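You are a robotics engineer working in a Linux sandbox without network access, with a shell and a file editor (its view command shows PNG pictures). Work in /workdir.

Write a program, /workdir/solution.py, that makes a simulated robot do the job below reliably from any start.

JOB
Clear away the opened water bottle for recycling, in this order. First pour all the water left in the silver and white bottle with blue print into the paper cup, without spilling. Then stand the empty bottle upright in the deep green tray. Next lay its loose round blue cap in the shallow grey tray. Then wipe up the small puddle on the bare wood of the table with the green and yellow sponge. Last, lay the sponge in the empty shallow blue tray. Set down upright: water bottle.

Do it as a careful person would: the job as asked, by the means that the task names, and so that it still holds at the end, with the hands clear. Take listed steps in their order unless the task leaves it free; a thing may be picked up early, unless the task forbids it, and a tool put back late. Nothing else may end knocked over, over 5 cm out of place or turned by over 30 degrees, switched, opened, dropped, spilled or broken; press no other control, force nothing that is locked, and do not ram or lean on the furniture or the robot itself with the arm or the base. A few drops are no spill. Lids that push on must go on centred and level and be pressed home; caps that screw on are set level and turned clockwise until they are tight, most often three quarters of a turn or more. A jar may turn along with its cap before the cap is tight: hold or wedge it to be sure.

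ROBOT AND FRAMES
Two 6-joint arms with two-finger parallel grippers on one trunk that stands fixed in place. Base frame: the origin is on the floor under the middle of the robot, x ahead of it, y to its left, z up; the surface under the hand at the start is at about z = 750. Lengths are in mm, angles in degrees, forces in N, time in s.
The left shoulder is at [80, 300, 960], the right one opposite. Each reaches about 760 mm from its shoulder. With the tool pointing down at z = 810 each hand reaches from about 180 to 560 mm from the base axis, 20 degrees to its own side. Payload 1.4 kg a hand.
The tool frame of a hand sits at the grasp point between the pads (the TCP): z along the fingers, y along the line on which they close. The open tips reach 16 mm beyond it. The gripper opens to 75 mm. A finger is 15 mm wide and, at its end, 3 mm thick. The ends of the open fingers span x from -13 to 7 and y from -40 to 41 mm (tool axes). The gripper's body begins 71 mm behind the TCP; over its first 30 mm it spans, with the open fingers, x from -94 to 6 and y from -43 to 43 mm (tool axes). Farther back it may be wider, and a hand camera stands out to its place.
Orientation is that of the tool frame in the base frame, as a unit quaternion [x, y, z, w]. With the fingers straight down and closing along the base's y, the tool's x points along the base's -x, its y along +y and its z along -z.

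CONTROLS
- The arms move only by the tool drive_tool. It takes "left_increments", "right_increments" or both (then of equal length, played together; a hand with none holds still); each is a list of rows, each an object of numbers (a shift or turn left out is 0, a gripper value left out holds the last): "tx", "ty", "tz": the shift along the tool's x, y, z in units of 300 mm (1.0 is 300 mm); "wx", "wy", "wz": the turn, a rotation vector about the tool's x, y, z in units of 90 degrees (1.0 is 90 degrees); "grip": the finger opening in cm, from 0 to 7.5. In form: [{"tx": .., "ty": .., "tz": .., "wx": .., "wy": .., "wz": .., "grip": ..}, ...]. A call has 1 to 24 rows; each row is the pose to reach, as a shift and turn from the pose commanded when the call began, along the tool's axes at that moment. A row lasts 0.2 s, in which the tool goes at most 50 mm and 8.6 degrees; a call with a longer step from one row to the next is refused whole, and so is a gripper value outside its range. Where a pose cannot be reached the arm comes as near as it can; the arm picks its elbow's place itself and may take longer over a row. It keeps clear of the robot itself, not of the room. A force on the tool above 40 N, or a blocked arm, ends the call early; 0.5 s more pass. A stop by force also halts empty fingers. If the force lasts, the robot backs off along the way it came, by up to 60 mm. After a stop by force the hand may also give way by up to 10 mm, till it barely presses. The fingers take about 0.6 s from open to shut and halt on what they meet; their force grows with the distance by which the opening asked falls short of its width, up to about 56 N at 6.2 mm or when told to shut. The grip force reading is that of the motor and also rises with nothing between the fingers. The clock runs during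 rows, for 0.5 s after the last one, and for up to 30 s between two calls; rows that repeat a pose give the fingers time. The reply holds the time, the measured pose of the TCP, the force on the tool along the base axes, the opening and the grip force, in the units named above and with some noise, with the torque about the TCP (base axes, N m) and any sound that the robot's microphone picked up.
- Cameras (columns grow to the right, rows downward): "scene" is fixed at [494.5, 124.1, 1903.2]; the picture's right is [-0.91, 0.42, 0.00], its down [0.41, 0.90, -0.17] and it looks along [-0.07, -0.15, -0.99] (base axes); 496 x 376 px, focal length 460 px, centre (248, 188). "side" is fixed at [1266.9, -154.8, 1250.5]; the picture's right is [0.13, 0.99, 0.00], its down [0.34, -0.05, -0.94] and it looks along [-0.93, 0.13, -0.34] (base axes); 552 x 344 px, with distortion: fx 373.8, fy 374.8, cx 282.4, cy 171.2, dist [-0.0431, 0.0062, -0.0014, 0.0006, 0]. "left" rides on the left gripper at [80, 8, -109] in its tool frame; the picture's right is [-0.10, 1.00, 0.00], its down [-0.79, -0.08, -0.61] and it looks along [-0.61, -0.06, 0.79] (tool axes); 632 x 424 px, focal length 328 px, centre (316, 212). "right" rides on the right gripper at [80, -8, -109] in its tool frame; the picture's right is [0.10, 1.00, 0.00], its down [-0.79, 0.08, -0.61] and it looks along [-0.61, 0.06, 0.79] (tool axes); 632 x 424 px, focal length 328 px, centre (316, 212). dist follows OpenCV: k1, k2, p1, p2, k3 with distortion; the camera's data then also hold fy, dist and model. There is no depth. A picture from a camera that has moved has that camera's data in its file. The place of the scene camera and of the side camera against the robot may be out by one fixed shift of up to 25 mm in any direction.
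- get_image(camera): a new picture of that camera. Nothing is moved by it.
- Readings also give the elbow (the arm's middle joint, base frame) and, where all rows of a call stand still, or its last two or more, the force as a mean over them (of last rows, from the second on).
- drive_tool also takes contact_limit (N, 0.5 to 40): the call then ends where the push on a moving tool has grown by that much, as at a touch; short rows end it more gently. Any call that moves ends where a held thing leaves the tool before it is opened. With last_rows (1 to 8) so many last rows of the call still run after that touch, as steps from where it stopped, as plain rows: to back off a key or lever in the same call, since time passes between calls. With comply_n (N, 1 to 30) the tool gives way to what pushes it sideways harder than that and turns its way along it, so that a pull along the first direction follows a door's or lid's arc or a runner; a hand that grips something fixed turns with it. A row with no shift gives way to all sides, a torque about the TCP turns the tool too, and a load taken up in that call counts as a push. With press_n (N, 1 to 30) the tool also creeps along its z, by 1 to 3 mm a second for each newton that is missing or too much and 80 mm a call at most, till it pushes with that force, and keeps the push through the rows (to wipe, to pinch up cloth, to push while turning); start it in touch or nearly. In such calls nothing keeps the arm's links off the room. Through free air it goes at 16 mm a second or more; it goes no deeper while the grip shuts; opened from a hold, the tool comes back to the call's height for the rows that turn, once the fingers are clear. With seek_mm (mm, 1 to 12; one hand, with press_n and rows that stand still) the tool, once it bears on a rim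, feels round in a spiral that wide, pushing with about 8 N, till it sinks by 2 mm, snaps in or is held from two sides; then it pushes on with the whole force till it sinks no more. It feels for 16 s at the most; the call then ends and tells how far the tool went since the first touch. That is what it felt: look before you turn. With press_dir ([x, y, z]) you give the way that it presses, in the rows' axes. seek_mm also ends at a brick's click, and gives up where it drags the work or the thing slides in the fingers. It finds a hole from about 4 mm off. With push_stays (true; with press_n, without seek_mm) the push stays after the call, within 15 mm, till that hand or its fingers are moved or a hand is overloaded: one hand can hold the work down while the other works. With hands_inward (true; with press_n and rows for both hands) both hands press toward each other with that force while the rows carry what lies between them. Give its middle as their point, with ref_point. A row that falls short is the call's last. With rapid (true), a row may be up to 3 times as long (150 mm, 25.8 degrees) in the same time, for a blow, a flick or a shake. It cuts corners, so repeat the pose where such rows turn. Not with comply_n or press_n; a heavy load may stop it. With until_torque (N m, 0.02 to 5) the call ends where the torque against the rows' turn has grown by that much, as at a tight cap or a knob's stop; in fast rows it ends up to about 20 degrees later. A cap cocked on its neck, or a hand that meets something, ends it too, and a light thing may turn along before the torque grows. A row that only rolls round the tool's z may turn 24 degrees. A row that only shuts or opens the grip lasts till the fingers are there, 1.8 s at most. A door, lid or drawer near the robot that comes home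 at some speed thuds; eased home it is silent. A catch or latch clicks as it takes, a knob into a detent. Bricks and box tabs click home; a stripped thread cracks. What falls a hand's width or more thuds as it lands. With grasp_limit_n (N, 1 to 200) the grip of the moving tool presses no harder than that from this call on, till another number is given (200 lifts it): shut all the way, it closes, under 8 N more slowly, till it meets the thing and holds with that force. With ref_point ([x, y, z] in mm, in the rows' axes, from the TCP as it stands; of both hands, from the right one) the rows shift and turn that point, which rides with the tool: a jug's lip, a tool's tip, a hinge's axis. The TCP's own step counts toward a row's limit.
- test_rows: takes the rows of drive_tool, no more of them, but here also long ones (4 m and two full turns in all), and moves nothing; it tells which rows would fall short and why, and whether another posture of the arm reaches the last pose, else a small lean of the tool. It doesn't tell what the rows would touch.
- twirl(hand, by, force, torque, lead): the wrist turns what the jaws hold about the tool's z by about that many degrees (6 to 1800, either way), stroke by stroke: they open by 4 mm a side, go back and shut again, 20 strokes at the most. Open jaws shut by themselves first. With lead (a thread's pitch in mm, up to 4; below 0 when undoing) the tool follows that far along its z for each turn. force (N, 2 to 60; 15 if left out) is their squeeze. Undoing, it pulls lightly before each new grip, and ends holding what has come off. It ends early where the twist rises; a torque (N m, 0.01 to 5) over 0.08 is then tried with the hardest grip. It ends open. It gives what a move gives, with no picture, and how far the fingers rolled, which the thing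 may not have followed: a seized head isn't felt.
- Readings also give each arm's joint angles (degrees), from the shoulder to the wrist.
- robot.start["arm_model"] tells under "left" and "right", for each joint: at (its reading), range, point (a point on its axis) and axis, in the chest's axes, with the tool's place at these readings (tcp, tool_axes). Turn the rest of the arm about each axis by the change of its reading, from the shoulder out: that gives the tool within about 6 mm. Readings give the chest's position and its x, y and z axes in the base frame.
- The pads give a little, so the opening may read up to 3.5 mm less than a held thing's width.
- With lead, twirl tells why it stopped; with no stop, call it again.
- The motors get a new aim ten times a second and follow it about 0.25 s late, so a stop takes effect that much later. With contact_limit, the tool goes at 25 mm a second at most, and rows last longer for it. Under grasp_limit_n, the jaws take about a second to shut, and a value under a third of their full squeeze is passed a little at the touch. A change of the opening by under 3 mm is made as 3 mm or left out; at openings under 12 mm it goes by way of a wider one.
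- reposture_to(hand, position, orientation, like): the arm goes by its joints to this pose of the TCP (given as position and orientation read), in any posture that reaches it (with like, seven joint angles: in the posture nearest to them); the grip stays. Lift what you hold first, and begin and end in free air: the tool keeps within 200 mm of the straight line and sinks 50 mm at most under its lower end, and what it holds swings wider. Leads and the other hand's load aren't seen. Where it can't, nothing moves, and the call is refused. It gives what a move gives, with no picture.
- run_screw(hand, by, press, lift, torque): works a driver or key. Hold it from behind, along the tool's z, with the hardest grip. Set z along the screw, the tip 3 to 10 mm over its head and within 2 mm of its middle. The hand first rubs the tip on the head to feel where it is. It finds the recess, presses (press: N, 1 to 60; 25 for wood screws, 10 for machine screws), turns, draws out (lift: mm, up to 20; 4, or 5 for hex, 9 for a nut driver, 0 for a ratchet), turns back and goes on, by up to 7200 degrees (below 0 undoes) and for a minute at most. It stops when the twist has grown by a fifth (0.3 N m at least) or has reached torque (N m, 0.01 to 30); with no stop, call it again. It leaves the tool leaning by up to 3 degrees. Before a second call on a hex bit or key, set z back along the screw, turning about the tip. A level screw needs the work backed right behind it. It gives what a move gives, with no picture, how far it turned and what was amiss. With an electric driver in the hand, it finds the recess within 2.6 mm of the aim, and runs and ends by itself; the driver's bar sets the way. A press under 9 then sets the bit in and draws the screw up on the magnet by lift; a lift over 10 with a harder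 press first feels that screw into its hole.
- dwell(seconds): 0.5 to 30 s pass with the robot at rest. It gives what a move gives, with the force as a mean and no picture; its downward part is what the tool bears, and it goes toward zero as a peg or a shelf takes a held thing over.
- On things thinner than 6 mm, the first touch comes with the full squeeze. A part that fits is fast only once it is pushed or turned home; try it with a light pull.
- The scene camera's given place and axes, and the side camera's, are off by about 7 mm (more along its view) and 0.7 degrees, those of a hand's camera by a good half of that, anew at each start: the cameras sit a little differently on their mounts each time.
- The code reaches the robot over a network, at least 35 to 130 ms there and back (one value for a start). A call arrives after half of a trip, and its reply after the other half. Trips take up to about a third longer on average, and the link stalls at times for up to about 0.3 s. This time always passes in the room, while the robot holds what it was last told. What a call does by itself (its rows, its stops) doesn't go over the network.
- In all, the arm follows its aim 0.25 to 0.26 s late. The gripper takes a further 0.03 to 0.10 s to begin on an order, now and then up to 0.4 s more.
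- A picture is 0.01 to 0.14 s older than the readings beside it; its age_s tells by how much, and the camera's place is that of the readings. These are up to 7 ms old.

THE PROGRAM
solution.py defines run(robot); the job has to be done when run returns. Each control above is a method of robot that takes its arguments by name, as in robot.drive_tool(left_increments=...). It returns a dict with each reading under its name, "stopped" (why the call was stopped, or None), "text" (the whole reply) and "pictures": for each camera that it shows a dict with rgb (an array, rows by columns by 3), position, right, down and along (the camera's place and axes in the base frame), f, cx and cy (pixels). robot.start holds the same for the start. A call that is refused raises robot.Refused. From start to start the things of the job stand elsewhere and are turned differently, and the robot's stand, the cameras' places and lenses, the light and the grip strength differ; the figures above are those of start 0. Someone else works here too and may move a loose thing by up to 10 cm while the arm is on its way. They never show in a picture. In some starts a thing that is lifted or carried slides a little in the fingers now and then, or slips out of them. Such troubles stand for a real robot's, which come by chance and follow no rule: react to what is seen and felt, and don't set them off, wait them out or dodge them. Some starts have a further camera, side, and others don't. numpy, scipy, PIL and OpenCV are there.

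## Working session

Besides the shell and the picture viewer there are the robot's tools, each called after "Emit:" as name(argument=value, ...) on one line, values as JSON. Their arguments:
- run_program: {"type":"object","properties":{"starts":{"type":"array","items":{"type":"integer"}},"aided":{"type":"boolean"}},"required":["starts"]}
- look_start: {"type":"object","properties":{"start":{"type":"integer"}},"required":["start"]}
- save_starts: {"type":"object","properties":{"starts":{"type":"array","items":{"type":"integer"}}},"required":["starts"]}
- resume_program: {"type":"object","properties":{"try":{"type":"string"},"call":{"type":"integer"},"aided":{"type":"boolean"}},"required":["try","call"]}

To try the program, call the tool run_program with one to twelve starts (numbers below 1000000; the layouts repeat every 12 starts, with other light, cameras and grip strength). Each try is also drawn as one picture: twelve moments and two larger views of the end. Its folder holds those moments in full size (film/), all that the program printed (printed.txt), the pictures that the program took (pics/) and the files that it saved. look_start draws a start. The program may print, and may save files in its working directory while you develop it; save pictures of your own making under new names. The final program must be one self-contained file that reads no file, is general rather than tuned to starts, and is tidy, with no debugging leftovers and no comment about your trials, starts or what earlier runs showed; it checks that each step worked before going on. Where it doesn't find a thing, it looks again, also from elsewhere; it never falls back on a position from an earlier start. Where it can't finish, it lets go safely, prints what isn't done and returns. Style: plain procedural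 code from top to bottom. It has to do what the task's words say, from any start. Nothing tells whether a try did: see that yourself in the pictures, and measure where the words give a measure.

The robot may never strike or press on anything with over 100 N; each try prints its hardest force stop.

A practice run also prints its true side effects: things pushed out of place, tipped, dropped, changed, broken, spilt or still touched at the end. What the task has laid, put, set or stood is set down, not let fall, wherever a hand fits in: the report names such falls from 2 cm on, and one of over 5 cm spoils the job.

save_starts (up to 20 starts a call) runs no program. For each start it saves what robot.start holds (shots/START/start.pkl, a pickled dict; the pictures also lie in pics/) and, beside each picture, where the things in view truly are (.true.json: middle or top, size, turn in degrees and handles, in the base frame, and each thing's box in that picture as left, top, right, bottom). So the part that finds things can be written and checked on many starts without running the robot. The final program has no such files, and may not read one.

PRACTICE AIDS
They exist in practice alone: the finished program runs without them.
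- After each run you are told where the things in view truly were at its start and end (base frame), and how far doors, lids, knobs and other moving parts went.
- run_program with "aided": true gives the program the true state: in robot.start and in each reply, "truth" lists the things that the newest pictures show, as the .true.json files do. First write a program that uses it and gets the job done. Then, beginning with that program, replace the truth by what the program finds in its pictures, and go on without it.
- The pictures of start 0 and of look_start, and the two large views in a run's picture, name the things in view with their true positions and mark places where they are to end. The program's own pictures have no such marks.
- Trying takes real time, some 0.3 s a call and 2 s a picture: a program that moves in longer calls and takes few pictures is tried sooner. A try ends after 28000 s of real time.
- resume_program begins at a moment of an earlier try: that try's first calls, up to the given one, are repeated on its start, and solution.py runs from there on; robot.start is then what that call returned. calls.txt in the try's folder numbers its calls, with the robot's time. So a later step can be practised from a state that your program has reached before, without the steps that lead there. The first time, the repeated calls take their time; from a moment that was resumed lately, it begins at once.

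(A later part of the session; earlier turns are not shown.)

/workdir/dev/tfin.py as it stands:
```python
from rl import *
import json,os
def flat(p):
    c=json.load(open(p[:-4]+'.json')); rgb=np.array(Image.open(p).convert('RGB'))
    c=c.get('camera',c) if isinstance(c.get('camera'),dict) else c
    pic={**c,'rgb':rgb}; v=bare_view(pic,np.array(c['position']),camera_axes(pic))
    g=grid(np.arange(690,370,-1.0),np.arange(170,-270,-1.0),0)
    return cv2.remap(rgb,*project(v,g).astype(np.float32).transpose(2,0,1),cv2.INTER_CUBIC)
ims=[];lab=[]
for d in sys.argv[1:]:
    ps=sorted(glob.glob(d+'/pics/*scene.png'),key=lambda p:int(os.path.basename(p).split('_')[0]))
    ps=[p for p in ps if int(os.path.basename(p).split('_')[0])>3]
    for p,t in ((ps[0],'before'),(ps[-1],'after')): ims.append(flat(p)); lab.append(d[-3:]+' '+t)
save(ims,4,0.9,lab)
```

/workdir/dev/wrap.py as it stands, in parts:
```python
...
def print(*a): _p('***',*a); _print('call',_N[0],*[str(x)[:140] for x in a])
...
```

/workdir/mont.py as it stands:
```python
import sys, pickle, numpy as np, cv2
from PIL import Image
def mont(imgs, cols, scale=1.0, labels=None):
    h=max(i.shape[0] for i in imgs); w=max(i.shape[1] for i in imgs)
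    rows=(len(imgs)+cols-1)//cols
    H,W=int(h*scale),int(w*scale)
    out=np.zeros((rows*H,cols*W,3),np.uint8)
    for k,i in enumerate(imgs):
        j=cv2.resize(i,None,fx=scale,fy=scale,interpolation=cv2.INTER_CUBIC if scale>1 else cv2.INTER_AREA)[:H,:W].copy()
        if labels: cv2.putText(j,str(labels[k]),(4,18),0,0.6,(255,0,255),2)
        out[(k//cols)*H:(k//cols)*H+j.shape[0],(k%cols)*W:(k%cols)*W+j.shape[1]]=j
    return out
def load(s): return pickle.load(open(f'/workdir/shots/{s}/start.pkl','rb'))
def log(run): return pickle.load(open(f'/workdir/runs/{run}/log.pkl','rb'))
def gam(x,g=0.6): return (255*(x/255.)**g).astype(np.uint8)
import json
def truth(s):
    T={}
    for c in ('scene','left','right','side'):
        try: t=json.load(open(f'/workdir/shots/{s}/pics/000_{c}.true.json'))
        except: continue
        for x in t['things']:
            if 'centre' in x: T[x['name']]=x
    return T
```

View /workdir/pics/t.png

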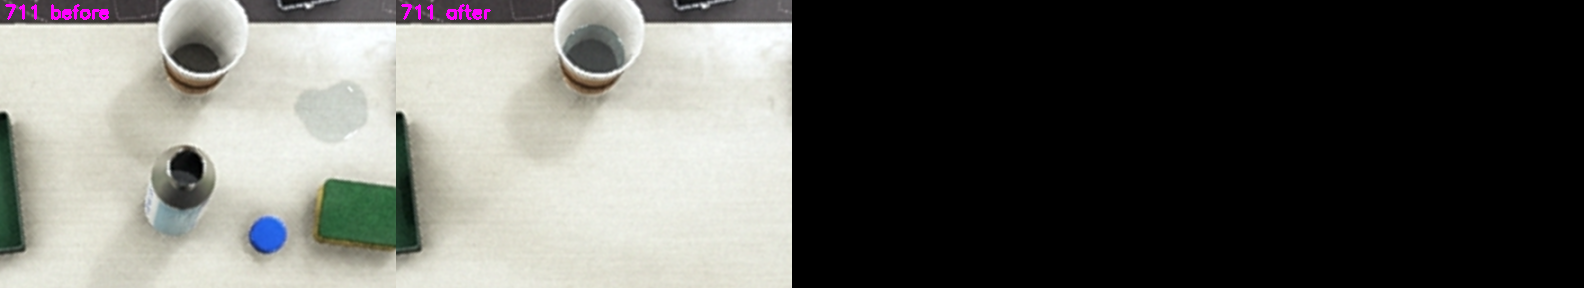

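Emit:
run_program(starts=[800,801,802,803,804,805,806,807,808,809,810,811])

```text
start 800: the program ran to its end; ended at 387 s after 301 calls; force stops 0; side effects: none; picture: runs/026_start800/film.png
truly, at the start (base frame, mm): water can middle [482.0, 174.0, 840.0], turned 135.0 degrees; paper cup middle [545.0, 53.0, 806.0], turned 20.0 degrees; green dice tray top [534.0, 339.0, 752.0], turned -91.0 degrees; water can cap middle [410.0, 0.0, 758.0], turned -90.0 degrees; grey plate tray top [546.0, -197.0, 752.0], turned 11.0 degrees; sponge middle [384.0, -151.0, 766.0]; blue card tray top [448.0, -356.0, 752.0], turned -91.0 degrees; blue card tray middle [448.0, -356.0, 755.0], turned 179.0 degrees; green dice tray middle [534.0, 339.0, 764.0], turned 179.0 degrees; grey plate tray middle [546.0, -197.0, 756.0], turned -79.0 degrees; white charging plug middle [711.0, -335.0, 754.0], turned 90.0 degrees; chip card reader middle [700.0, -416.0, 771.0], turned -180.0 degrees; rubber stamp middle [660.0, -530.0, 790.0], turned -90.0 degrees; laminated guide board middle [707.0, 430.0, 752.0], turned 180.0 degrees; spray bottle middle [410.0, -675.0, 885.0], turned -90.0 degrees; round power plug middle [710.0, -135.0, 755.0], turned 90.0 degrees
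truly, at the end (base frame, mm): water can middle [533.0, 335.0, 842.0], turned 159.0 degrees; paper cup middle [545.0, 53.0, 806.0], turned 20.0 degrees; green dice tray top [534.0, 339.0, 752.0], turned -91.0 degrees; water can cap middle [549.0, -197.0, 760.0], turned -110.0 degrees; grey plate tray top [546.0, -197.0, 752.0], turned 11.0 degrees; sponge middle [446.0, -357.0, 768.0]; blue card tray top [447.0, -359.0, 752.0], turned -92.0 degrees; spray bottle trigger middle [410.0, -638.0, 975.0], turned to -0.0 degrees (shut 0.0, open 20.0); spray bottle middle [410.0, -675.0, 885.0], turned -90.0 degrees; blue card tray middle [447.0, -359.0, 755.0], turned 178.0 degrees
truly, parts that move: cased miner fan turns from 0 (shut) to 360 (open) degrees: 0 at the start, 0 to 0 on the way, 0 at the end; spray bottle trigger turns from 0 (shut) to 20 (open) degrees: -0 at the start, -0 to -0 on the way, -0 at the end
All done.

start 801: the program ran to its end; ended at 351 s after 279 calls; force stops 0; side effects: none; picture: runs/026_start801/film.png
truly, at the start (base frame, mm): water can middle [530.0, 165.0, 840.0], turned 99.0 degrees; paper cup middle [489.0, 0.0, 806.0], turned -21.0 degrees; green dice tray top [465.0, 326.0, 752.0], turned 26.0 degrees; water can cap middle [360.0, -50.0, 758.0], turned -90.0 degrees; grey plate tray top [542.0, -282.0, 752.0], turned -91.0 degrees; sponge middle [382.0, -209.0, 766.0]; blue card tray top [400.0, -425.0, 752.0], turned 105.0 degrees; green dice tray middle [465.0, 326.0, 764.0], turned -64.0 degrees; blue card tray middle [400.0, -425.0, 755.0], turned 15.0 degrees; grey plate tray middle [542.0, -282.0, 756.0], turned 179.0 degrees; laminated guide board middle [657.0, 380.0, 752.0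], turned 180.0 degrees; white charging plug middle [661.0, -385.0, 754.0], turned 90.0 degrees; round power plug middle [660.0, -185.0, 755.0], turned 90.0 degrees; chip card reader middle [650.0, -466.0, 771.0], turned -180.0 degrees; touchscreen wallet side button middle [631.0, -57.0, 757.0], slid to -0.0 (shut 0.0, open 0.0); black touchscreen wallet middle [666.0, -87.0, 756.0], turned -169.0 degrees
truly, at the end (base frame, mm): water can middle [470.0, 320.0, 842.0], turned 126.0 degrees; paper cup middle [489.0, 0.0, 806.0], turned -21.0 degrees; green dice tray top [465.0, 326.0, 752.0], turned 26.0 degrees; water can cap middle [543.0, -282.0, 760.0], turned -129.0 degrees; grey plate tray top [542.0, -282.0, 752.0], turned -91.0 degrees; sponge middle [401.0, -429.0, 768.0]; blue card tray top [400.0, -429.0, 752.0], turned 104.0 degrees; spray bottle trigger middle [360.0, -688.0, 975.0], turned to -0.0 degrees (shut 0.0, open 20.0); blue card tray middle [400.0, -429.0, 755.0], turned 14.0 degrees; spray bottle middle [360.0, -725.0, 885.0], turned -90.0 degrees; green dice tray middle [465.0, 326.0, 764.0], turned -64.0 degrees
truly, parts that move: touchscreen wallet side button slides from 0 (shut) to 0 (open) mm: -0 at the start, -0 to -0 on the way, -0 at the end; spray bottle trigger turns from 0 (shut) to 20 (open) degrees: -0 at the start, -0 to -0 on the way, -0 at the end; cased miner fan turns from 0 (shut) to 360 (open) degrees: 0 at the start, 0 to 0 on the way, 0 at the end; centre punch tip slides from 0 (shut) to 12 (open) mm: -0 at the start, -0 to -0 on the way, -0 at the end; wallet down key slides from 0 (shut) to 1 (open) mm: -0 at the start, -0 to -0 on the way, -0 at the end
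All done.

start 802: the program ran to its end; ended at 349 s after 274 calls; force stops 0; side effects: none; picture: runs/026_start802/film.png
truly, at the start (base frame, mm): water can middle [555.0, 178.0, 840.0], turned 90.0 degrees; paper cup middle [499.0, 67.0, 806.0], turned -18.0 degrees; green dice tray top [439.0, 357.0, 752.0], turned 99.0 degrees; water can cap middle [410.0, 0.0, 758.0], turned -90.0 degrees; grey plate tray top [590.0, -200.0, 752.0], turned 0.0 degrees; sponge middle [405.0, -127.0, 766.0]; blue card tray top [449.0, -270.0, 752.0], turned 68.0 degrees; blue card tray middle [449.0, -270.0, 755.0], turned -22.0 degrees; green dice tray middle [439.0, 357.0, 764.0], turned 9.0 degrees; grey plate tray middle [590.0, -200.0, 756.0], turned -90.0 degrees; white charging plug middle [711.0, -335.0, 754.0], turned 90.0 degrees; chip card reader middle [700.0, -416.0, 771.0], turned -180.0 degrees; spray bottle trigger middle [410.0, -638.0, 975.0], turned to -0.0 degrees (shut 0.0, open 20.0); laminated guide board middle [707.0, 430.0, 752.0], turned 180.0 degrees; rubber stamp middle [660.0, -530.0, 790.0], turned -90.0 degrees; round power plug middle [710.0, -135.0, 755.0], turned 90.0 degrees
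truly, at the end (base frame, mm): water can middle [440.0, 354.0, 842.0], turned 142.0 degrees; paper cup middle [499.0, 67.0, 806.0], turned -18.0 degrees; green dice tray top [439.0, 357.0, 752.0], turned 99.0 degrees; water can cap middle [590.0, -202.0, 760.0], turned -121.0 degrees; grey plate tray top [590.0, -200.0, 752.0], turned 0.0 degrees; sponge middle [449.0, -267.0, 768.0]; blue card tray top [450.0, -269.0, 752.0], turned 68.0 degrees; spray bottle trigger middle [410.0, -638.0, 975.0], turned to -0.0 degrees (shut 0.0, open 20.0); spray bottle middle [410.0, -675.0, 885.0], turned -90.0 degrees; green dice tray middle [439.0, 357.0, 764.0], turned 9.0 degrees; blue card tray middle [450.0, -269.0, 755.0], turned -22.0 degrees
truly, parts that move: spray bottle trigger turns from 0 (shut) to 20 (open) degrees: -0 at the start, -0 to -0 on the way, -0 at the end; touchscreen wallet side button slides from 0 (shut) to 0 (open) mm: -0 at the start, -0 to -0 on the way, -0 at the end; cased miner fan turns from 0 (shut) to 360 (open) degrees: 0 at the start, 0 to 0 on the way, 0 at the end
All done.

start 803: the program ran to its end; ended at 366 s after 278 calls; force stops 0; side effects: none; picture: runs/026_start803/film.png
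truly, at the start (base frame, mm): water can middle [546.0, 230.0, 840.0], turned -78.0 degrees; paper cup middle [511.0, 108.0, 806.0], turned 11.0 degrees; green dice tray top [419.0, 439.0, 752.0], turned -137.0 degrees; water can cap middle [360.0, 0.0, 758.0], turned -90.0 degrees; grey plate tray top [548.0, -220.0, 752.0], turned 2.0 degrees; sponge middle [354.0, -125.0, 766.0]; blue card tray top [385.0, -329.0, 752.0], turned -169.0 degrees; blue card tray middle [385.0, -329.0, 755.0], turned 102.0 degrees; green dice tray middle [419.0, 439.0, 764.0], turned 133.0 degrees; grey plate tray middle [548.0, -220.0, 756.0], turned -88.0 degrees; white charging plug middle [661.0, -335.0, 754.0], turned 90.0 degrees; chip card reader middle [650.0, -416.0, 771.0], turned -180.0 degrees; laminated guide board middle [657.0, 430.0, 752.0], turned 180.0 degrees; rubber stamp middle [610.0, -530.0, 790.0], turned -90.0 degrees; round power plug middle [660.0, -135.0, 755.0], turned 90.0 degrees; spray bottle trigger middle [360.0, -638.0, 975.0], turned to -0.0 degrees (shut 0.0, open 20.0)
truly, at the end (base frame, mm): water can middle [416.0, 436.0, 842.0], turned -9.0 degrees; paper cup middle [511.0, 108.0, 806.0], turned 11.0 degrees; green dice tray top [419.0, 439.0, 752.0], turned -137.0 degrees; water can cap middle [546.0, -221.0, 760.0], turned -124.0 degrees; grey plate tray top [548.0, -220.0, 752.0], turned 2.0 degrees; sponge middle [388.0, -330.0, 768.0]; blue card tray top [390.0, -328.0, 752.0], turned -169.0 degrees; spray bottle trigger middle [360.0, -638.0, 975.0], turned to -0.0 degrees (shut 0.0, open 20.0); spray bottle middle [360.0, -675.0, 885.0], turned -90.0 degrees; green dice tray middle [419.0, 439.0, 764.0], turned 133.0 degrees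; blue card tray middle [390.0, -328.0, 755.0], turned 101.0 degrees
truly, parts that move: spray bottle trigger turns from 0 (shut) to 20 (open) degrees: -0 at the start, -0 to -0 on the way, -0 at the end; cased miner fan turns from 0 (shut) to 360 (open) degrees: 0 at the start, 0 to 0 on the way, 0 at the end; centre punch tip slides from 0 (shut) to 12 (open) mm: -0 at the start, -0 to -0 on the way, -0 at the end
All done.

start 804: the program ran to its end; ended at 392 s after 319 calls; force stops 0; side effects: none; picture: runs/026_start804/film.png
truly, at the start (base frame, mm): water can middle [579.0, 146.0, 840.0], turned -147.0 degrees; paper cup middle [475.0, 46.0, 806.0], turned -175.0 degrees; green dice tray top [531.0, 292.0, 752.0], turned -11.0 degrees; water can cap middle [410.0, -100.0, 758.0], turned -90.0 degrees; grey plate tray top [599.0, -306.0, 752.0], turned -94.0 degrees; sponge middle [390.0, -242.0, 766.0]; blue card tray top [421.0, -358.0, 752.0], turned 177.0 degrees; blue card tray middle [421.0, -358.0, 755.0], turned 87.0 degrees; green dice tray middle [531.0, 292.0, 764.0], turned -101.0 degrees; grey plate tray middle [599.0, -306.0, 756.0], turned 176.0 degrees; round power plug middle [710.0, -235.0, 755.0], turned 90.0 degrees; laminated guide board middle [707.0, 330.0, 752.0], turned 180.0 degrees; touchscreen wallet side button middle [681.0, -107.0, 757.0], slid to -0.0 (shut 0.0, open 0.0); white charging plug middle [711.0, -435.0, 754.0], turned 90.0 degrees; black touchscreen wallet middle [716.0, -137.0, 756.0], turned -169.0 degrees; chip card reader middle [700.0, -516.0, 771.0], turned -180.0 degrees
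truly, at the end (base frame, mm): water can middle [533.0, 288.0, 842.0], turned -124.0 degrees; paper cup middle [475.0, 46.0, 806.0], turned -175.0 degrees; green dice tray top [531.0, 292.0, 752.0], turned -11.0 degrees; water can cap middle [599.0, -307.0, 760.0], turned -124.0 degrees; grey plate tray top [599.0, -306.0, 752.0], turned -94.0 degrees; sponge middle [422.0, -357.0, 768.0]; blue card tray top [424.0, -358.0, 752.0], turned 177.0 degrees; spray bottle trigger middle [410.0, -738.0, 975.0], turned to -0.0 degrees (shut 0.0, open 20.0); blue card tray middle [424.0, -358.0, 755.0], turned 87.0 degrees; spray bottle middle [410.0, -775.0, 885.0], turned -90.0 degrees
truly, parts that move: touchscreen wallet side button slides from 0 (shut) to 0 (open) mm: -0 at the start, -0 to -0 on the way, -0 at the end; spray bottle trigger turns from 0 (shut) to 20 (open) degrees: -0 at the start, -0 to -0 on the way, -0 at the end; cased miner fan turns from 0 (shut) to 360 (open) degrees: 0 at the start, 0 to 0 on the way, 0 at the end
pour: the bottle has shifted too far in the fingers
All done.

start 805: the program ran to its end; ended at 342 s after 273 calls; force stops 0; side effects: none; picture: runs/026_start805/film.png
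truly, at the start (base frame, mm): water can middle [443.0, 144.0, 840.0], turned 125.0 degrees; paper cup middle [579.0, 118.0, 806.0], turned -88.0 degrees; green dice tray top [485.0, 362.0, 752.0], turned -92.0 degrees; water can cap middle [410.0, 0.0, 758.0], turned -90.0 degrees; grey plate tray top [596.0, -233.0, 752.0], turned 97.0 degrees; sponge middle [393.0, -96.0, 766.0]; blue card tray top [464.0, -269.0, 752.0], turned -126.0 degrees; blue card tray middle [464.0, -269.0, 755.0], turned 144.0 degrees; green dice tray middle [485.0, 362.0, 764.0], turned 178.0 degrees; grey plate tray middle [596.0, -233.0, 756.0], turned 7.0 degrees; white charging plug middle [711.0, -335.0, 754.0], turned 90.0 degrees; chip card reader middle [700.0, -416.0, 771.0], turned -180.0 degrees; spray bottle trigger middle [410.0, -638.0, 975.0], turned to -0.0 degrees (shut 0.0, open 20.0); laminated guide board middle [707.0, 430.0, 752.0], turned 180.0 degrees; rubber stamp middle [660.0, -530.0, 790.0], turned -90.0 degrees; round power plug middle [710.0, -135.0, 755.0], turned 90.0 degrees
truly, at the end (base frame, mm): water can middle [489.0, 355.0, 842.0], turned 135.0 degrees; paper cup middle [579.0, 118.0, 806.0], turned -88.0 degrees; green dice tray top [485.0, 362.0, 752.0], turned -92.0 degrees; water can cap middle [598.0, -234.0, 760.0], turned -132.0 degrees; grey plate tray top [596.0, -233.0, 752.0], turned 97.0 degrees; sponge middle [464.0, -266.0, 768.0]; blue card tray top [467.0, -265.0, 752.0], turned -126.0 degrees; spray bottle trigger middle [410.0, -638.0, 975.0], turned to -0.0 degrees (shut 0.0, open 20.0); spray bottle middle [410.0, -675.0, 885.0], turned -90.0 degrees; green dice tray middle [485.0, 362.0, 764.0], turned 178.0 degrees
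truly, parts that move: spray bottle trigger turns from 0 (shut) to 20 (open) degrees: -0 at the start, -0 to -0 on the way, -0 at the end; touchscreen wallet side button slides from 0 (shut) to 0 (open) mm: -0 at the start, -0 to -0 on the way, -0 at the end; cased miner fan turns from 0 (shut) to 360 (open) degrees: 0 at the start, 0 to 0 on the way, 0 at the end
All done.

start 806: the program ran to its end; ended at 364 s after 277 calls; force stops 0; side effects: none; picture: runs/026_start806/film.png
truly, at the start (base frame, mm): water can middle [547.0, 147.0, 840.0], turned 50.0 degrees; paper cup middle [507.0, -10.0, 806.0], turned 90.0 degrees; green dice tray top [447.0, 283.0, 752.0], turned 178.0 degrees; water can cap middle [360.0, -50.0, 758.0], turned -90.0 degrees; grey plate tray top [540.0, -250.0, 752.0], turned 0.0 degrees; sponge middle [374.0, -151.0, 766.0]; blue card tray top [379.0, -327.0, 752.0], turned -88.0 degrees; blue card tray middle [379.0, -327.0, 755.0], turned -178.0 degrees; green dice tray middle [447.0, 283.0, 764.0], turned 88.0 degrees; grey plate tray middle [540.0, -250.0, 756.0], turned -90.0 degrees; laminated guide board middle [657.0, 380.0, 752.0], turned 180.0 degrees; white charging plug middle [661.0, -385.0, 754.0], turned 90.0 degrees; round power plug middle [660.0, -185.0, 755.0], turned 90.0 degrees; chip card reader middle [650.0, -466.0, 771.0], turned -180.0 degrees; touchscreen wallet side button middle [631.0, -57.0, 757.0], slid to -0.0 (shut 0.0, open 0.0); black touchscreen wallet middle [666.0, -87.0, 756.0], turned -169.0 degrees
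truly, at the end (base frame, mm): water can middle [454.0, 280.0, 842.0], turned 75.0 degrees; paper cup middle [507.0, -10.0, 806.0], turned 91.0 degrees; green dice tray top [447.0, 283.0, 752.0], turned 178.0 degrees; water can cap middle [542.0, -250.0, 760.0], turned -85.0 degrees; grey plate tray top [540.0, -250.0, 752.0], turned 0.0 degrees; sponge middle [380.0, -332.0, 768.0]; blue card tray top [378.0, -331.0, 752.0], turned -88.0 degrees; spray bottle trigger middle [360.0, -688.0, 975.0], turned to -0.0 degrees (shut 0.0, open 20.0); blue card tray middle [378.0, -331.0, 755.0], turned -178.0 degrees; spray bottle middle [360.0, -725.0, 885.0], turned -90.0 degrees; green dice tray middle [447.0, 283.0, 764.0], turned 88.0 degrees
truly, parts that move: touchscreen wallet side button slides from 0 (shut) to 0 (open) mm: -0 at the start, -0 to -0 on the way, -0 at the end; spray bottle trigger turns from 0 (shut) to 20 (open) degrees: -0 at the start, -0 to -0 on the way, -0 at the end; cased miner fan turns from 0 (shut) to 360 (open) degrees: 0 at the start, 0 to 0 on the way, 0 at the end
All done.

start 807: the program ran to its end; ended at 386 s after 303 calls; force stops 0; side effects: none; picture: runs/026_start807/film.png
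truly, at the start (base frame, mm): water can middle [442.0, 3.0, 840.0], turned -13.0 degrees; paper cup middle [594.0, -19.0, 806.0], turned 27.0 degrees; green dice tray top [459.0, 250.0, 752.0], turned -83.0 degrees; water can cap middle [410.0, -100.0, 758.0], turned -90.0 degrees; grey plate tray top [590.0, -300.0, 752.0], turned 0.0 degrees; sponge middle [430.0, -201.0, 766.0]; blue card tray top [416.0, -355.0, 752.0], turned 10.0 degrees; blue card tray middle [416.0, -355.0, 755.0], turned -80.0 degrees; green dice tray middle [459.0, 250.0, 764.0], turned -173.0 degrees; grey plate tray middle [590.0, -300.0, 756.0], turned -90.0 degrees; laminated guide board middle [707.0, 330.0, 752.0], turned 180.0 degrees; round power plug middle [710.0, -235.0, 755.0], turned 90.0 degrees; white charging plug middle [711.0, -435.0, 754.0], turned 90.0 degrees; black touchscreen wallet middle [716.0, -137.0, 756.0], turned -169.0 degrees; chip card reader middle [700.0, -516.0, 771.0], turned -180.0 degrees; orange opening pick middle [727.0, -104.0, 751.0], turned 176.0 degrees
truly, at the end (base frame, mm): water can middle [460.0, 248.0, 842.0], turned 17.0 degrees; paper cup middle [594.0, -19.0, 806.0], turned 27.0 degrees; green dice tray top [459.0, 250.0, 752.0], turned -83.0 degrees; water can cap middle [591.0, -303.0, 760.0], turned -158.0 degrees; grey plate tray top [590.0, -300.0, 752.0], turned 0.0 degrees; sponge middle [418.0, -351.0, 768.0]; blue card tray top [417.0, -353.0, 752.0], turned 11.0 degrees; spray bottle trigger middle [410.0, -738.0, 975.0], turned to -0.0 degrees (shut 0.0, open 20.0); blue card tray middle [417.0, -353.0, 755.0], turned -79.0 degrees; spray bottle middle [410.0, -775.0, 885.0], turned -90.0 degrees; green dice tray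 middle [459.0, 250.0, 764.0], turned -173.0 degrees
truly, parts that move: spray bottle trigger turns from 0 (shut) to 20 (open) degrees: -0 at the start, -0 to -0 on the way, -0 at the end; cased miner fan turns from 0 (shut) to 360 (open) degrees: 0 at the start, 0 to 0 on the way, 0 at the end
All done.

start 808: the program ran to its end; ended at 360 s after 289 calls; force stops 0; side effects: none; picture: runs/026_start808/film.png
truly, at the start (base frame, mm): water can middle [513.0, 222.0, 840.0], turned -108.0 degrees; paper cup middle [526.0, 63.0, 806.0], turned 114.0 degrees; green dice tray top [453.0, 364.0, 752.0], turned 87.0 degrees; water can cap middle [410.0, 0.0, 758.0], turned -90.0 degrees; grey plate tray top [587.0, -300.0, 752.0], turned 3.0 degrees; sponge middle [407.0, -127.0, 766.0]; blue card tray top [443.0, -319.0, 752.0], turned -73.0 degrees; blue card tray middle [443.0, -319.0, 755.0], turned -163.0 degrees; green dice tray middle [453.0, 364.0, 764.0], turned -3.0 degrees; grey plate tray middle [587.0, -300.0, 756.0], turned -87.0 degrees; white charging plug middle [711.0, -335.0, 754.0], turned 90.0 degrees; chip card reader middle [700.0, -416.0, 771.0], turned -180.0 degrees; spray bottle trigger middle [410.0, -638.0, 975.0], turned to -0.0 degrees (shut 0.0, open 20.0); rubber stamp middle [660.0, -530.0, 790.0], turned -90.0 degrees; laminated guide board middle [707.0, 430.0, 752.0], turned 180.0 degrees; round power plug middle [710.0, -135.0, 755.0], turned 90.0 degrees
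truly, at the end (base frame, mm): water can middle [461.0, 363.0, 842.0], turned -113.0 degrees; paper cup middle [526.0, 63.0, 806.0], turned 114.0 degrees; green dice tray top [453.0, 364.0, 752.0], turned 87.0 degrees; water can cap middle [588.0, -303.0, 760.0], turned -132.0 degrees; grey plate tray top [587.0, -300.0, 752.0], turned 3.0 degrees; sponge middle [443.0, -320.0, 768.0]; blue card tray top [443.0, -322.0, 752.0], turned -73.0 degrees; spray bottle trigger middle [410.0, -638.0, 975.0], turned to -0.0 degrees (shut 0.0, open 20.0); spray bottle middle [410.0, -675.0, 885.0], turned -90.0 degrees; green dice tray middle [453.0, 364.0, 764.0], turned -3.0 degrees; blue card tray middle [443.0, -322.0, 755.0], turned -163.0 degrees
truly, parts that move: spray bottle trigger turns from 0 (shut) to 20 (open) degrees: -0 at the start, -0 to -0 on the way, -0 at the end; cased miner fan turns from 0 (shut) to 360 (open) degrees: 0 at the start, 0 to 0 on the way, 0 at the end; touchscreen wallet side button slides from 0 (shut) to 0 (open) mm: -0 at the start, -0 to -0 on the way, -0 at the end
All done.

start 809: the program ran to its end; ended at 347 s after 275 calls; force stops 0; side effects: none; picture: runs/026_start809/film.png
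truly, at the start (base frame, mm): water can middle [421.0, 177.0, 840.0], turned -29.0 degrees; paper cup middle [553.0, -1.0, 806.0], turned 1.0 degrees; green dice tray top [438.0, 396.0, 752.0], turned 45.0 degrees; water can cap middle [410.0, -50.0, 758.0], turned -90.0 degrees; grey plate tray top [600.0, -264.0, 752.0], turned 96.0 degrees; sponge middle [454.0, -245.0, 766.0]; blue card tray top [557.0, -401.0, 752.0], turned 88.0 degrees; green dice tray middle [438.0, 396.0, 764.0], turned -45.0 degrees; blue card tray middle [557.0, -401.0, 755.0], turned -2.0 degrees; grey plate tray middle [600.0, -264.0, 756.0], turned 6.0 degrees; laminated guide board middle [707.0, 380.0, 752.0], turned 180.0 degrees; white charging plug middle [711.0, -385.0, 754.0], turned 90.0 degrees; round power plug middle [710.0, -185.0, 755.0], turned 90.0 degrees; chip card reader middle [700.0, -466.0, 771.0], turned -180.0 degrees; spray bottle trigger middle [410.0, -688.0, 975.0], turned to -0.0 degrees (shut 0.0, open 20.0); rubber stamp middle [660.0, -580.0, 790.0], turned -90.0 degrees
truly, at the end (base frame, mm): water can middle [441.0, 393.0, 842.0], turned 63.0 degrees; paper cup middle [553.0, -1.0, 806.0], turned 1.0 degrees; green dice tray top [438.0, 396.0, 752.0], turned 45.0 degrees; water can cap middle [600.0, -263.0, 760.0], turned -93.0 degrees; grey plate tray top [600.0, -264.0, 752.0], turned 96.0 degrees; sponge middle [555.0, -405.0, 768.0]; blue card tray top [556.0, -406.0, 752.0], turned 88.0 degrees; spray bottle trigger middle [410.0, -688.0, 975.0], turned to -0.0 degrees (shut 0.0, open 20.0); spray bottle middle [410.0, -725.0, 885.0], turned -90.0 degrees; green dice tray middle [438.0, 396.0, 764.0], turned -45.0 degrees
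truly, parts that move: spray bottle trigger turns from 0 (shut) to 20 (open) degrees: -0 at the start, -0 to -0 on the way, -0 at the end; cased miner fan turns from 0 (shut) to 360 (open) degrees: 0 at the start, 0 to 0 on the way, 0 at the end
All done.

start 810: the program ran to its end; ended at 341 s after 285 calls; force stops 0; side effects: none; picture: runs/026_start810/film.png
truly, at the start (base frame, mm): water can middle [449.0, 90.0, 840.0], turned 64.0 degrees; paper cup middle [599.0, 23.0, 806.0], turned -50.0 degrees; green dice tray top [456.0, 302.0, 752.0], turned -177.0 degrees; water can cap middle [410.0, -100.0, 758.0], turned -90.0 degrees; grey plate tray top [594.0, -363.0, 752.0], turned 100.0 degrees; sponge middle [445.0, -260.0, 766.0]; blue card tray top [446.0, -433.0, 752.0], turned -144.0 degrees; green dice tray middle [456.0, 302.0, 764.0], turned 93.0 degrees; blue card tray middle [446.0, -433.0, 755.0], turned 127.0 degrees; grey plate tray middle [594.0, -363.0, 756.0], turned 10.0 degrees; laminated guide board middle [707.0, 330.0, 752.0], turned 180.0 degrees; round power plug middle [710.0, -235.0, 755.0], turned 90.0 degrees; white charging plug middle [711.0, -435.0, 754.0], turned 90.0 degrees; black touchscreen wallet middle [716.0, -137.0, 756.0], turned -169.0 degrees; chip card reader middle [700.0, -516.0, 771.0], turned -180.0 degrees; orange opening pick middle [727.0, -104.0, 751.0], turned 176.0 degrees
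truly, at the end (base frame, mm): water can middle [454.0, 299.0, 842.0], turned 104.0 degrees; paper cup middle [599.0, 23.0, 806.0], turned -50.0 degrees; green dice tray top [456.0, 302.0, 752.0], turned -177.0 degrees; water can cap middle [595.0, -365.0, 760.0], turned -128.0 degrees; grey plate tray top [594.0, -363.0, 752.0], turned 100.0 degrees; sponge middle [447.0, -431.0, 768.0]; blue card tray top [448.0, -432.0, 752.0], turned -144.0 degrees; spray bottle trigger middle [410.0, -738.0, 975.0], turned to -0.0 degrees (shut 0.0, open 20.0); blue card tray middle [448.0, -432.0, 755.0], turned 126.0 degrees; spray bottle middle [410.0, -775.0, 885.0], turned -90.0 degrees; green dice tray middle [456.0, 302.0, 764.0], turned 93.0 degrees
truly, parts that move: spray bottle trigger turns from 0 (shut) to 20 (open) degrees: -0 at the start, -0 to -0 on the way, -0 at the end; touchscreen wallet side button slides from 0 (shut) to 0 (open) mm: -0 at the start, -0 to -0 on the way, -0 at the end; cased miner fan turns from 0 (shut) to 360 (open) degrees: 0 at the start, 0 to 0 on the way, 0 at the end; centre punch tip slides from 0 (shut) to 12 (open) mm: -0 at the start, -0 to -0 on the way, -0 at the end
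All done.

start 811: the program ran to its end; ended at 346 s after 268 calls; force stops 0; side effects: none; picture: runs/026_start811/film.png
truly, at the start (base frame, mm): water can middle [420.0, 127.0, 840.0], turned 170.0 degrees; paper cup middle [450.0, 21.0, 806.0], turned 162.0 degrees; green dice tray top [411.0, 397.0, 752.0], turned 131.0 degrees; water can cap middle [360.0, -50.0, 758.0], turned -90.0 degrees; grey plate tray top [540.0, -250.0, 752.0], turned 0.0 degrees; sponge middle [340.0, -156.0, 766.0]; blue card tray top [495.0, -380.0, 752.0], turned -178.0 degrees; green dice tray middle [411.0, 397.0, 764.0], turned 41.0 degrees; blue card tray middle [495.0, -380.0, 755.0], turned 92.0 degrees; grey plate tray middle [540.0, -250.0, 756.0], turned -90.0 degrees; laminated guide board middle [657.0, 380.0, 752.0], turned 180.0 degrees; white charging plug middle [661.0, -385.0, 754.0], turned 90.0 degrees; round power plug middle [660.0, -185.0, 755.0], turned 90.0 degrees; chip card reader middle [650.0, -466.0, 771.0], turned -180.0 degrees; touchscreen wallet side button middle [631.0, -57.0, 757.0], slid to -0.0 (shut 0.0, open 0.0); rubber stamp middle [610.0, -580.0, 790.0], turned -90.0 degrees
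truly, at the end (base frame, mm): water can middle [407.0, 387.0, 842.0], turned -87.0 degrees; paper cup middle [450.0, 21.0, 806.0], turned 162.0 degrees; green dice tray top [411.0, 397.0, 752.0], turned 131.0 degrees; water can cap middle [541.0, -251.0, 760.0], turned -126.0 degrees; grey plate tray top [540.0, -250.0, 752.0], turned 0.0 degrees; sponge middle [495.0, -379.0, 768.0]; blue card tray top [496.0, -379.0, 752.0], turned -177.0 degrees; spray bottle trigger middle [360.0, -688.0, 975.0], turned to -0.0 degrees (shut 0.0, open 20.0); spray bottle middle [360.0, -725.0, 885.0], turned -90.0 degrees; green dice tray middle [411.0, 397.0, 764.0], turned 41.0 degrees; blue card tray middle [496.0, -379.0, 755.0], turned 93.0 degrees
truly, parts that move: touchscreen wallet side button slides from 0 (shut) to 0 (open) mm: -0 at the start, -0 to -0 on the way, -0 at the end; spray bottle trigger turns from 0 (shut) to 20 (open) degrees: -0 at the start, -0 to -0 on the way, -0 at the end; cased miner fan turns from 0 (shut) to 360 (open) degrees: 0 at the start, 0 to 0 on the way, 0 at the end
All done.
```

```bash
cd /workdir; md5sum solution.py; wc -l solution.py; rm -f pics/t.png; ./py dev/tfin.py runs/026_start80[0-5]; cp pics/t.png pics/t1.png; rm -f pics/t.png; ./py dev/tfin.py runs/026_start80[6-9] runs/026_start81*; cp pics/t.png pics/t2.png; ls -la pics/t1.png pics/t2.png
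```

```text
81dac8e61d587c60f1a0f09176e77d08  solution.py
1448 solution.py
-rw-r--r-- 1 agent agent 1413708 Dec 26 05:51 pics/t1.png
-rw-r--r-- 1 agent agent 1394547 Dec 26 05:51 pics/t2.png
```

View /workdir/pics/t1.png

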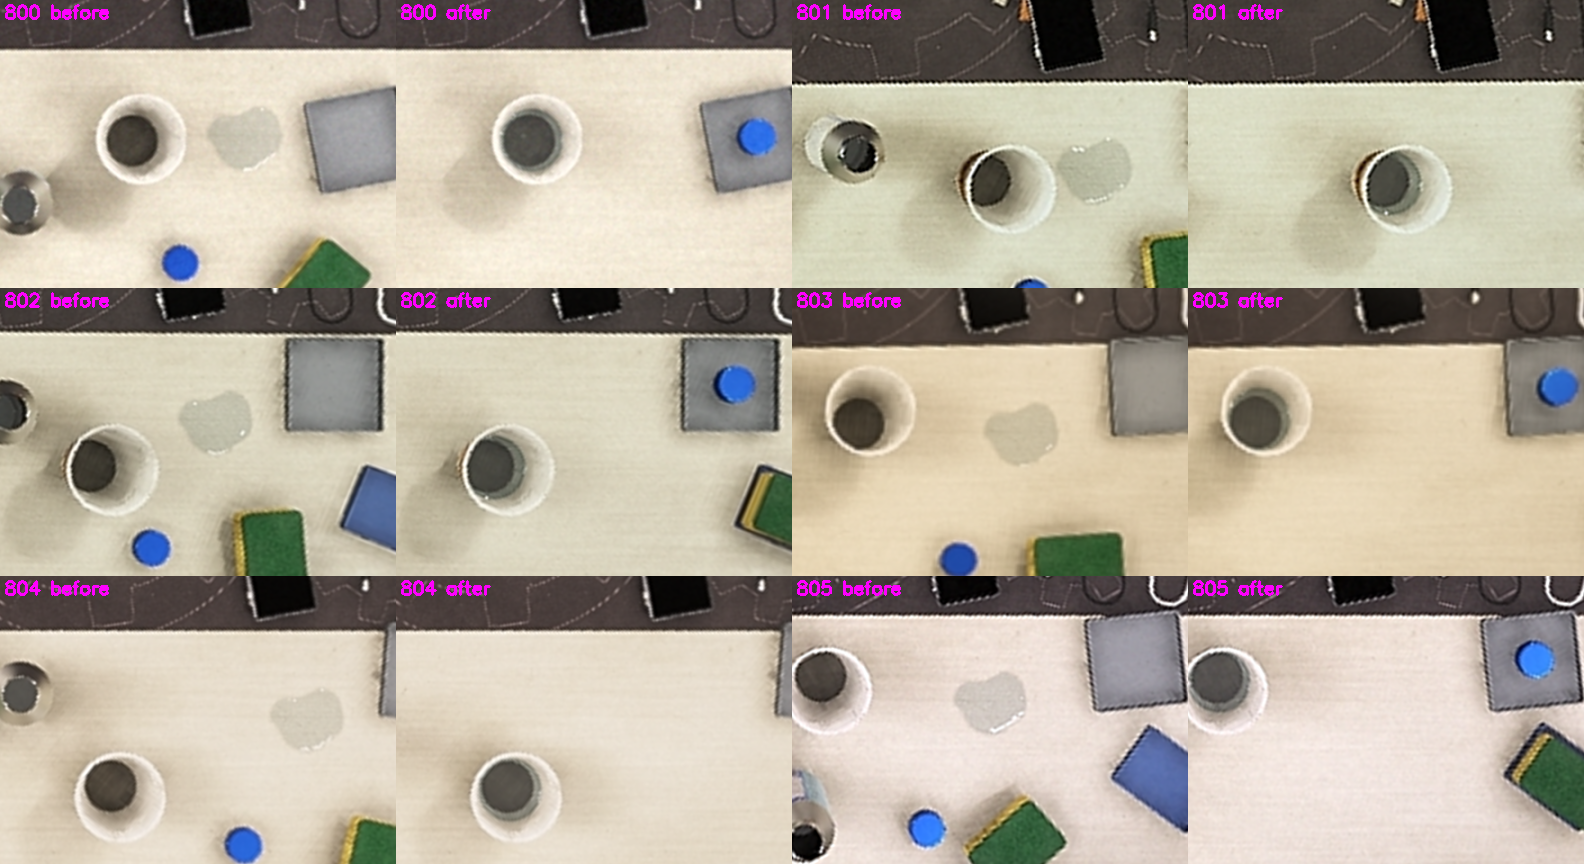

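View /workdir/pics/t2.png

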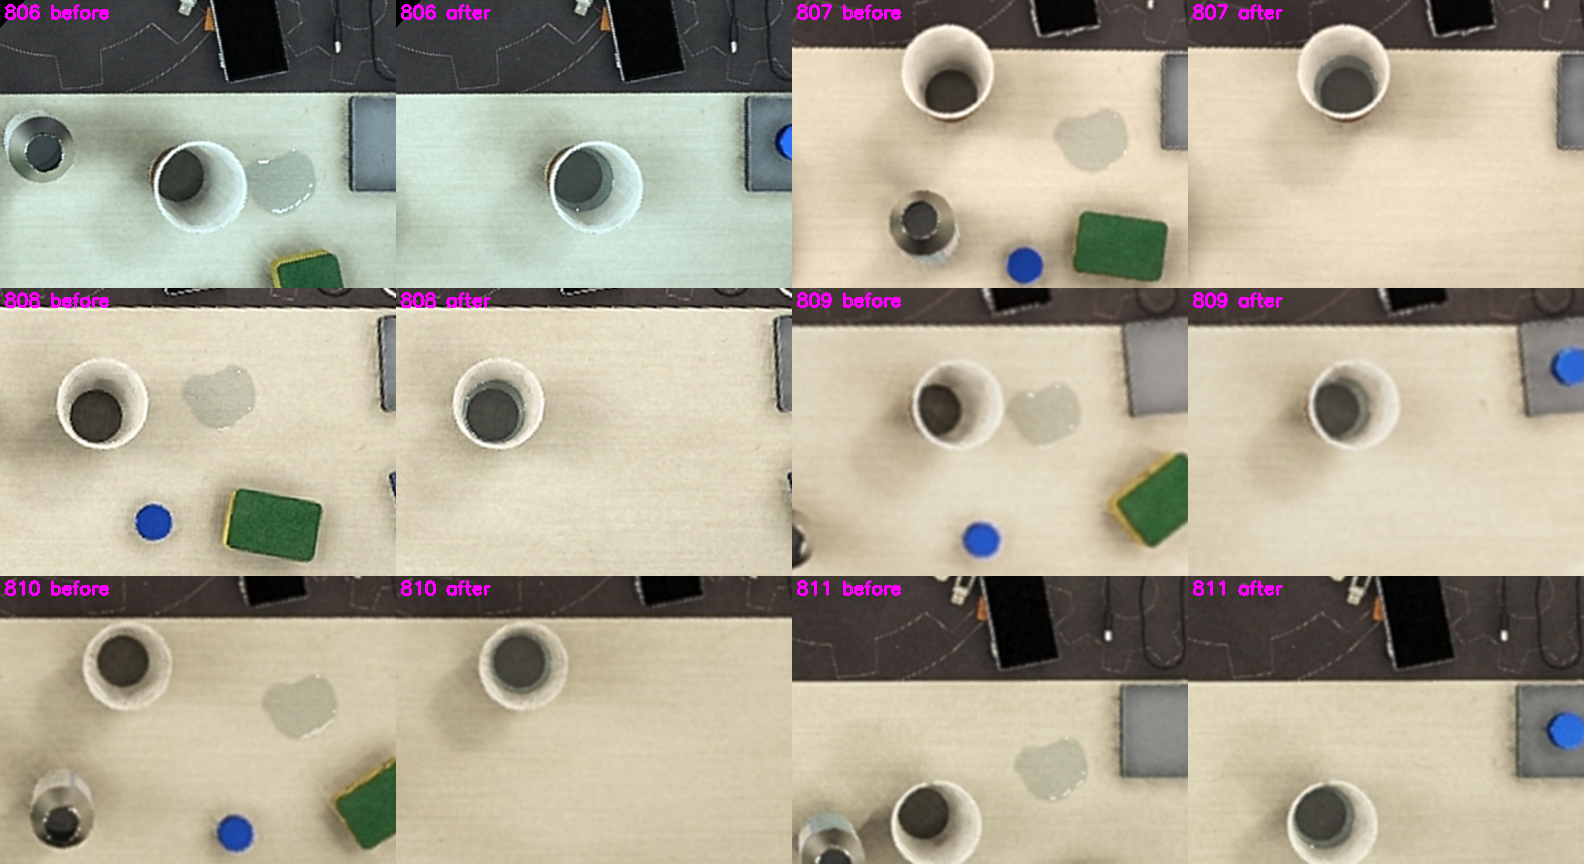

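```bash
cd /workdir; cat dev/tfin.py; for d in runs/026_start8*; do echo "== $d"; tail -n 8 $d/printed.txt; done
```

```text
from rl import *
import json,os
def flat(p):
    c=json.load(open(p[:-4]+'.json')); rgb=np.array(Image.open(p).convert('RGB'))
    c=c.get('camera',c) if isinstance(c.get('camera'),dict) else c
    pic={**c,'rgb':rgb}; v=bare_view(pic,np.array(c['position']),camera_axes(pic))
    g=grid(np.arange(690,370,-1.0),np.arange(170,-270,-1.0),0)
    return cv2.remap(rgb,*project(v,g).astype(np.float32).transpose(2,0,1),cv2.INTER_CUBIC)
ims=[];lab=[]
for d in sys.argv[1:]:
    ps=sorted(glob.glob(d+'/pics/*scene.png'),key=lambda p:int(os.path.basename(p).split('_')[0]))
    ps=[p for p in ps if int(os.path.basename(p).split('_')[0])>3]
    for p,t in ((ps[0],'before'),(ps[-1],'after')): ims.append(flat(p)); lab.append(d[-3:]+' '+t)
save(ims,4,0.9,lab)
== runs/026_start800
All done.
== runs/026_start801
All done.
== runs/026_start802
All done.
== runs/026_start803
All done.
== runs/026_start804
pour: the bottle has shifted too far in the fingers
All done.
== runs/026_start805
All done.
== runs/026_start806
All done.
== runs/026_start807
All done.
== runs/026_start808
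All done.
== runs/026_start809
All done.
== runs/026_start810
All done.
== runs/026_start811
All done.
```

```bash
cd /workdir; d=runs/026_start809; ls $d $d/pics | head -150; cat > /tmp/z809.py <<'EOF'
import glob,os,json
import numpy as np, cv2
from PIL import Image
d='/workdir/runs/026_start809'
ps=sorted(glob.glob(d+'/pics/*scene.png'),key=lambda p:int(os.path.basename(p).split('_')[0]))
print([os.path.basename(p) for p in ps])
EOF
python3 /tmp/z809.py; cat py; sed -n 1,40p dev/rl.py
```

```text
runs/026_start809:
calls.txt
film
film.png
pics
printed.txt
solution.py

runs/026_start809/pics:
000_left.json
000_left.png
000_right.json
000_right.png
000_scene.json
000_scene.png
000_side.json
000_side.png
002_left.json
002_left.png
003_right.json
003_right.png
006_left.json
006_left.png
009_left.json
009_left.png
012_right.json
012_right.png
015_right.json
015_right.png
016_scene.json
016_scene.png
017_scene.json
017_scene.png
018_scene.json
018_scene.png
019_scene.json
019_scene.png
020_scene.json
020_scene.png
022_left.json
022_left.png
025_left.json
025_left.png
030_left.json
030_left.png
036_left.json
036_left.png
044_left.json
044_left.png
047_left.json
047_left.png
050_left.json
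050_left.png
051_scene.json
051_scene.png
054_right.json
054_right.png
058_left.json
058_left.png
060_right.json
060_right.png
061_left.json
061_left.png
064_right.json
064_right.png
065_left.json
065_left.png
067_right.json
067_right.png
068_left.json
068_left.png
071_right.json
071_right.png
072_left.json
072_left.png
074_left.json
074_left.png
077_left.json
077_left.png
079_left.json
079_left.png
082_left.json
082_left.png
084_left.json
084_left.png
087_left.json
087_left.png
089_left.json
089_left.png
093_left.json
093_left.png
104_scene.json
104_scene.png
108_scene.json
108_scene.png
109_left.json
109_left.png
110_scene.json
110_scene.png
112_scene.json
112_scene.png
113_left.json
113_left.png
140_left.json
140_left.png
143_scene.json
143_scene.png
145_right.json
145_right.png
147_right.json
147_right.png
154_right.json
154_right.png
163_scene.json
163_scene.png
165_right.json
165_right.png
167_right.json
167_right.png
171_right.json
171_right.png
190_right.json
190_right.png
191_scene.json
191_scene.png
193_right.json
193_right.png
195_right.json
195_right.png
201_right.json
201_right.png
204_right.json
204_right.png
212_right.json
212_right.png
214_right.json
214_right.png
215_scene.json
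215_scene.png
217_right.json
217_right.png
218_scene.json
218_scene.png
261_right.json
261_right.png
263_right.json
263_right.png
264_scene.json
264_scene.png
265_right.json
['000_scene.png', '016_scene.png', '017_scene.png', '018_scene.png', '019_scene.png', '020_scene.png', '051_scene.png', '104_scene.png', '108_scene.png', '110_scene.png', '112_scene.png', '143_scene.png', '163_scene.png', '191_scene.png', '215_scene.png', '218_scene.png', '264_scene.png', '266_scene.png', '304_scene.png', '305_scene.png', '306_scene.png']
#!/bin/bash
PYTHONPATH=$PYTHONPATH:/workdir:/workdir/dev OMP_NUM_THREADS=1 OPENBLAS_NUM_THREADS=1 exec python3 "$@"
"""replay of logged looks"""
import pickle,sys,glob,gt
from mont import mont,gam,Image
exec(''.join(open(f'/workdir/dev/{f}.py').read() for f in ('p1_geometry','p2_vision','p3_steps')))
np.set_printoptions(linewidth=220,suppress=True,precision=1)
TN={'bottle':'water can','cup':'paper cup','cap':'water can cap','sponge':'sponge','green tray':'green dice tray','grey tray':'grey plate tray','blue tray':'blue card tray'}
def tplace(T,n):
    t=T[TN[n]]; return np.array([*t['centre'][:2],0 if not symmetry(n) else gt.syaw(t) if n=='sponge' else t['yaw']+90 if n=='blue tray' else t['yaw']])
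def load(start):
    f=open(sorted(glob.glob(f'/workdir/runs/{start}/log.pkl' if '_' in str(start) else f'/workdir/runs/*_start{start}/log.pkl'))[-1],'rb'); L=[]
    while f.peek(1): x=pickle.load(f); L+=x if isinstance(x,list) else [x]
    return L
def shot(l):
    S.clear(); S['faint']=set(); S.update(pickle.loads(pickle.dumps(l['S']))); S['readings']=l['readings']; pic=dict(l['pic']); pic['rgb']=cv2.imdecode(pic['rgb'],1)
    S['doubt']={k:(v if np.ndim(v) else np.array([7*v,v*(.5 if v==1 else 1)])) for k,v in S['doubt'].items()}
    return l['camera'],pic,l['readings']
def dots(im,px,k=1,col=(255,0,255)):
    for u in (px+.5)*k-.5: cv2.circle(im,(int(u[0]*16),int(u[1]*16)),10,col,-1,cv2.LINE_AA,4)
def overlay(view,rgb,names,k=1):
    im=cv2.resize(rgb,None,fx=k,fy=k,interpolation=cv2.INTER_CUBIC) if k!=1 else rgb.copy()
    for n in names:
        F=frame_of(n,S['places'][n]) if 'frame_of' in globals() else frame_at(S['places'][n]); rows,sh=outline(view,n,F)
        if len(rows): dots(im,project(view,carry(F,rows[:,:3])),k)
    return im
def save(ims,cols,k=1,lab=None): Image.fromarray(mont(ims,cols,k,lab)).save('/workdir/pics/t.png')
if __name__=='__main__':
    ims=[];lab=[]
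    for a in sys.argv[3:]:
        s,ii=a.split(':'); L=load(s)
        for i in ii.split(','): l=L[int(i)]; ims.append(gam(shot(l)[1]['rgb'],.85)); lab.append(f'{s}:{i} '+l['who'][-28:])
    save(ims,int(sys.argv[1]),float(sys.argv[2]),lab)
```

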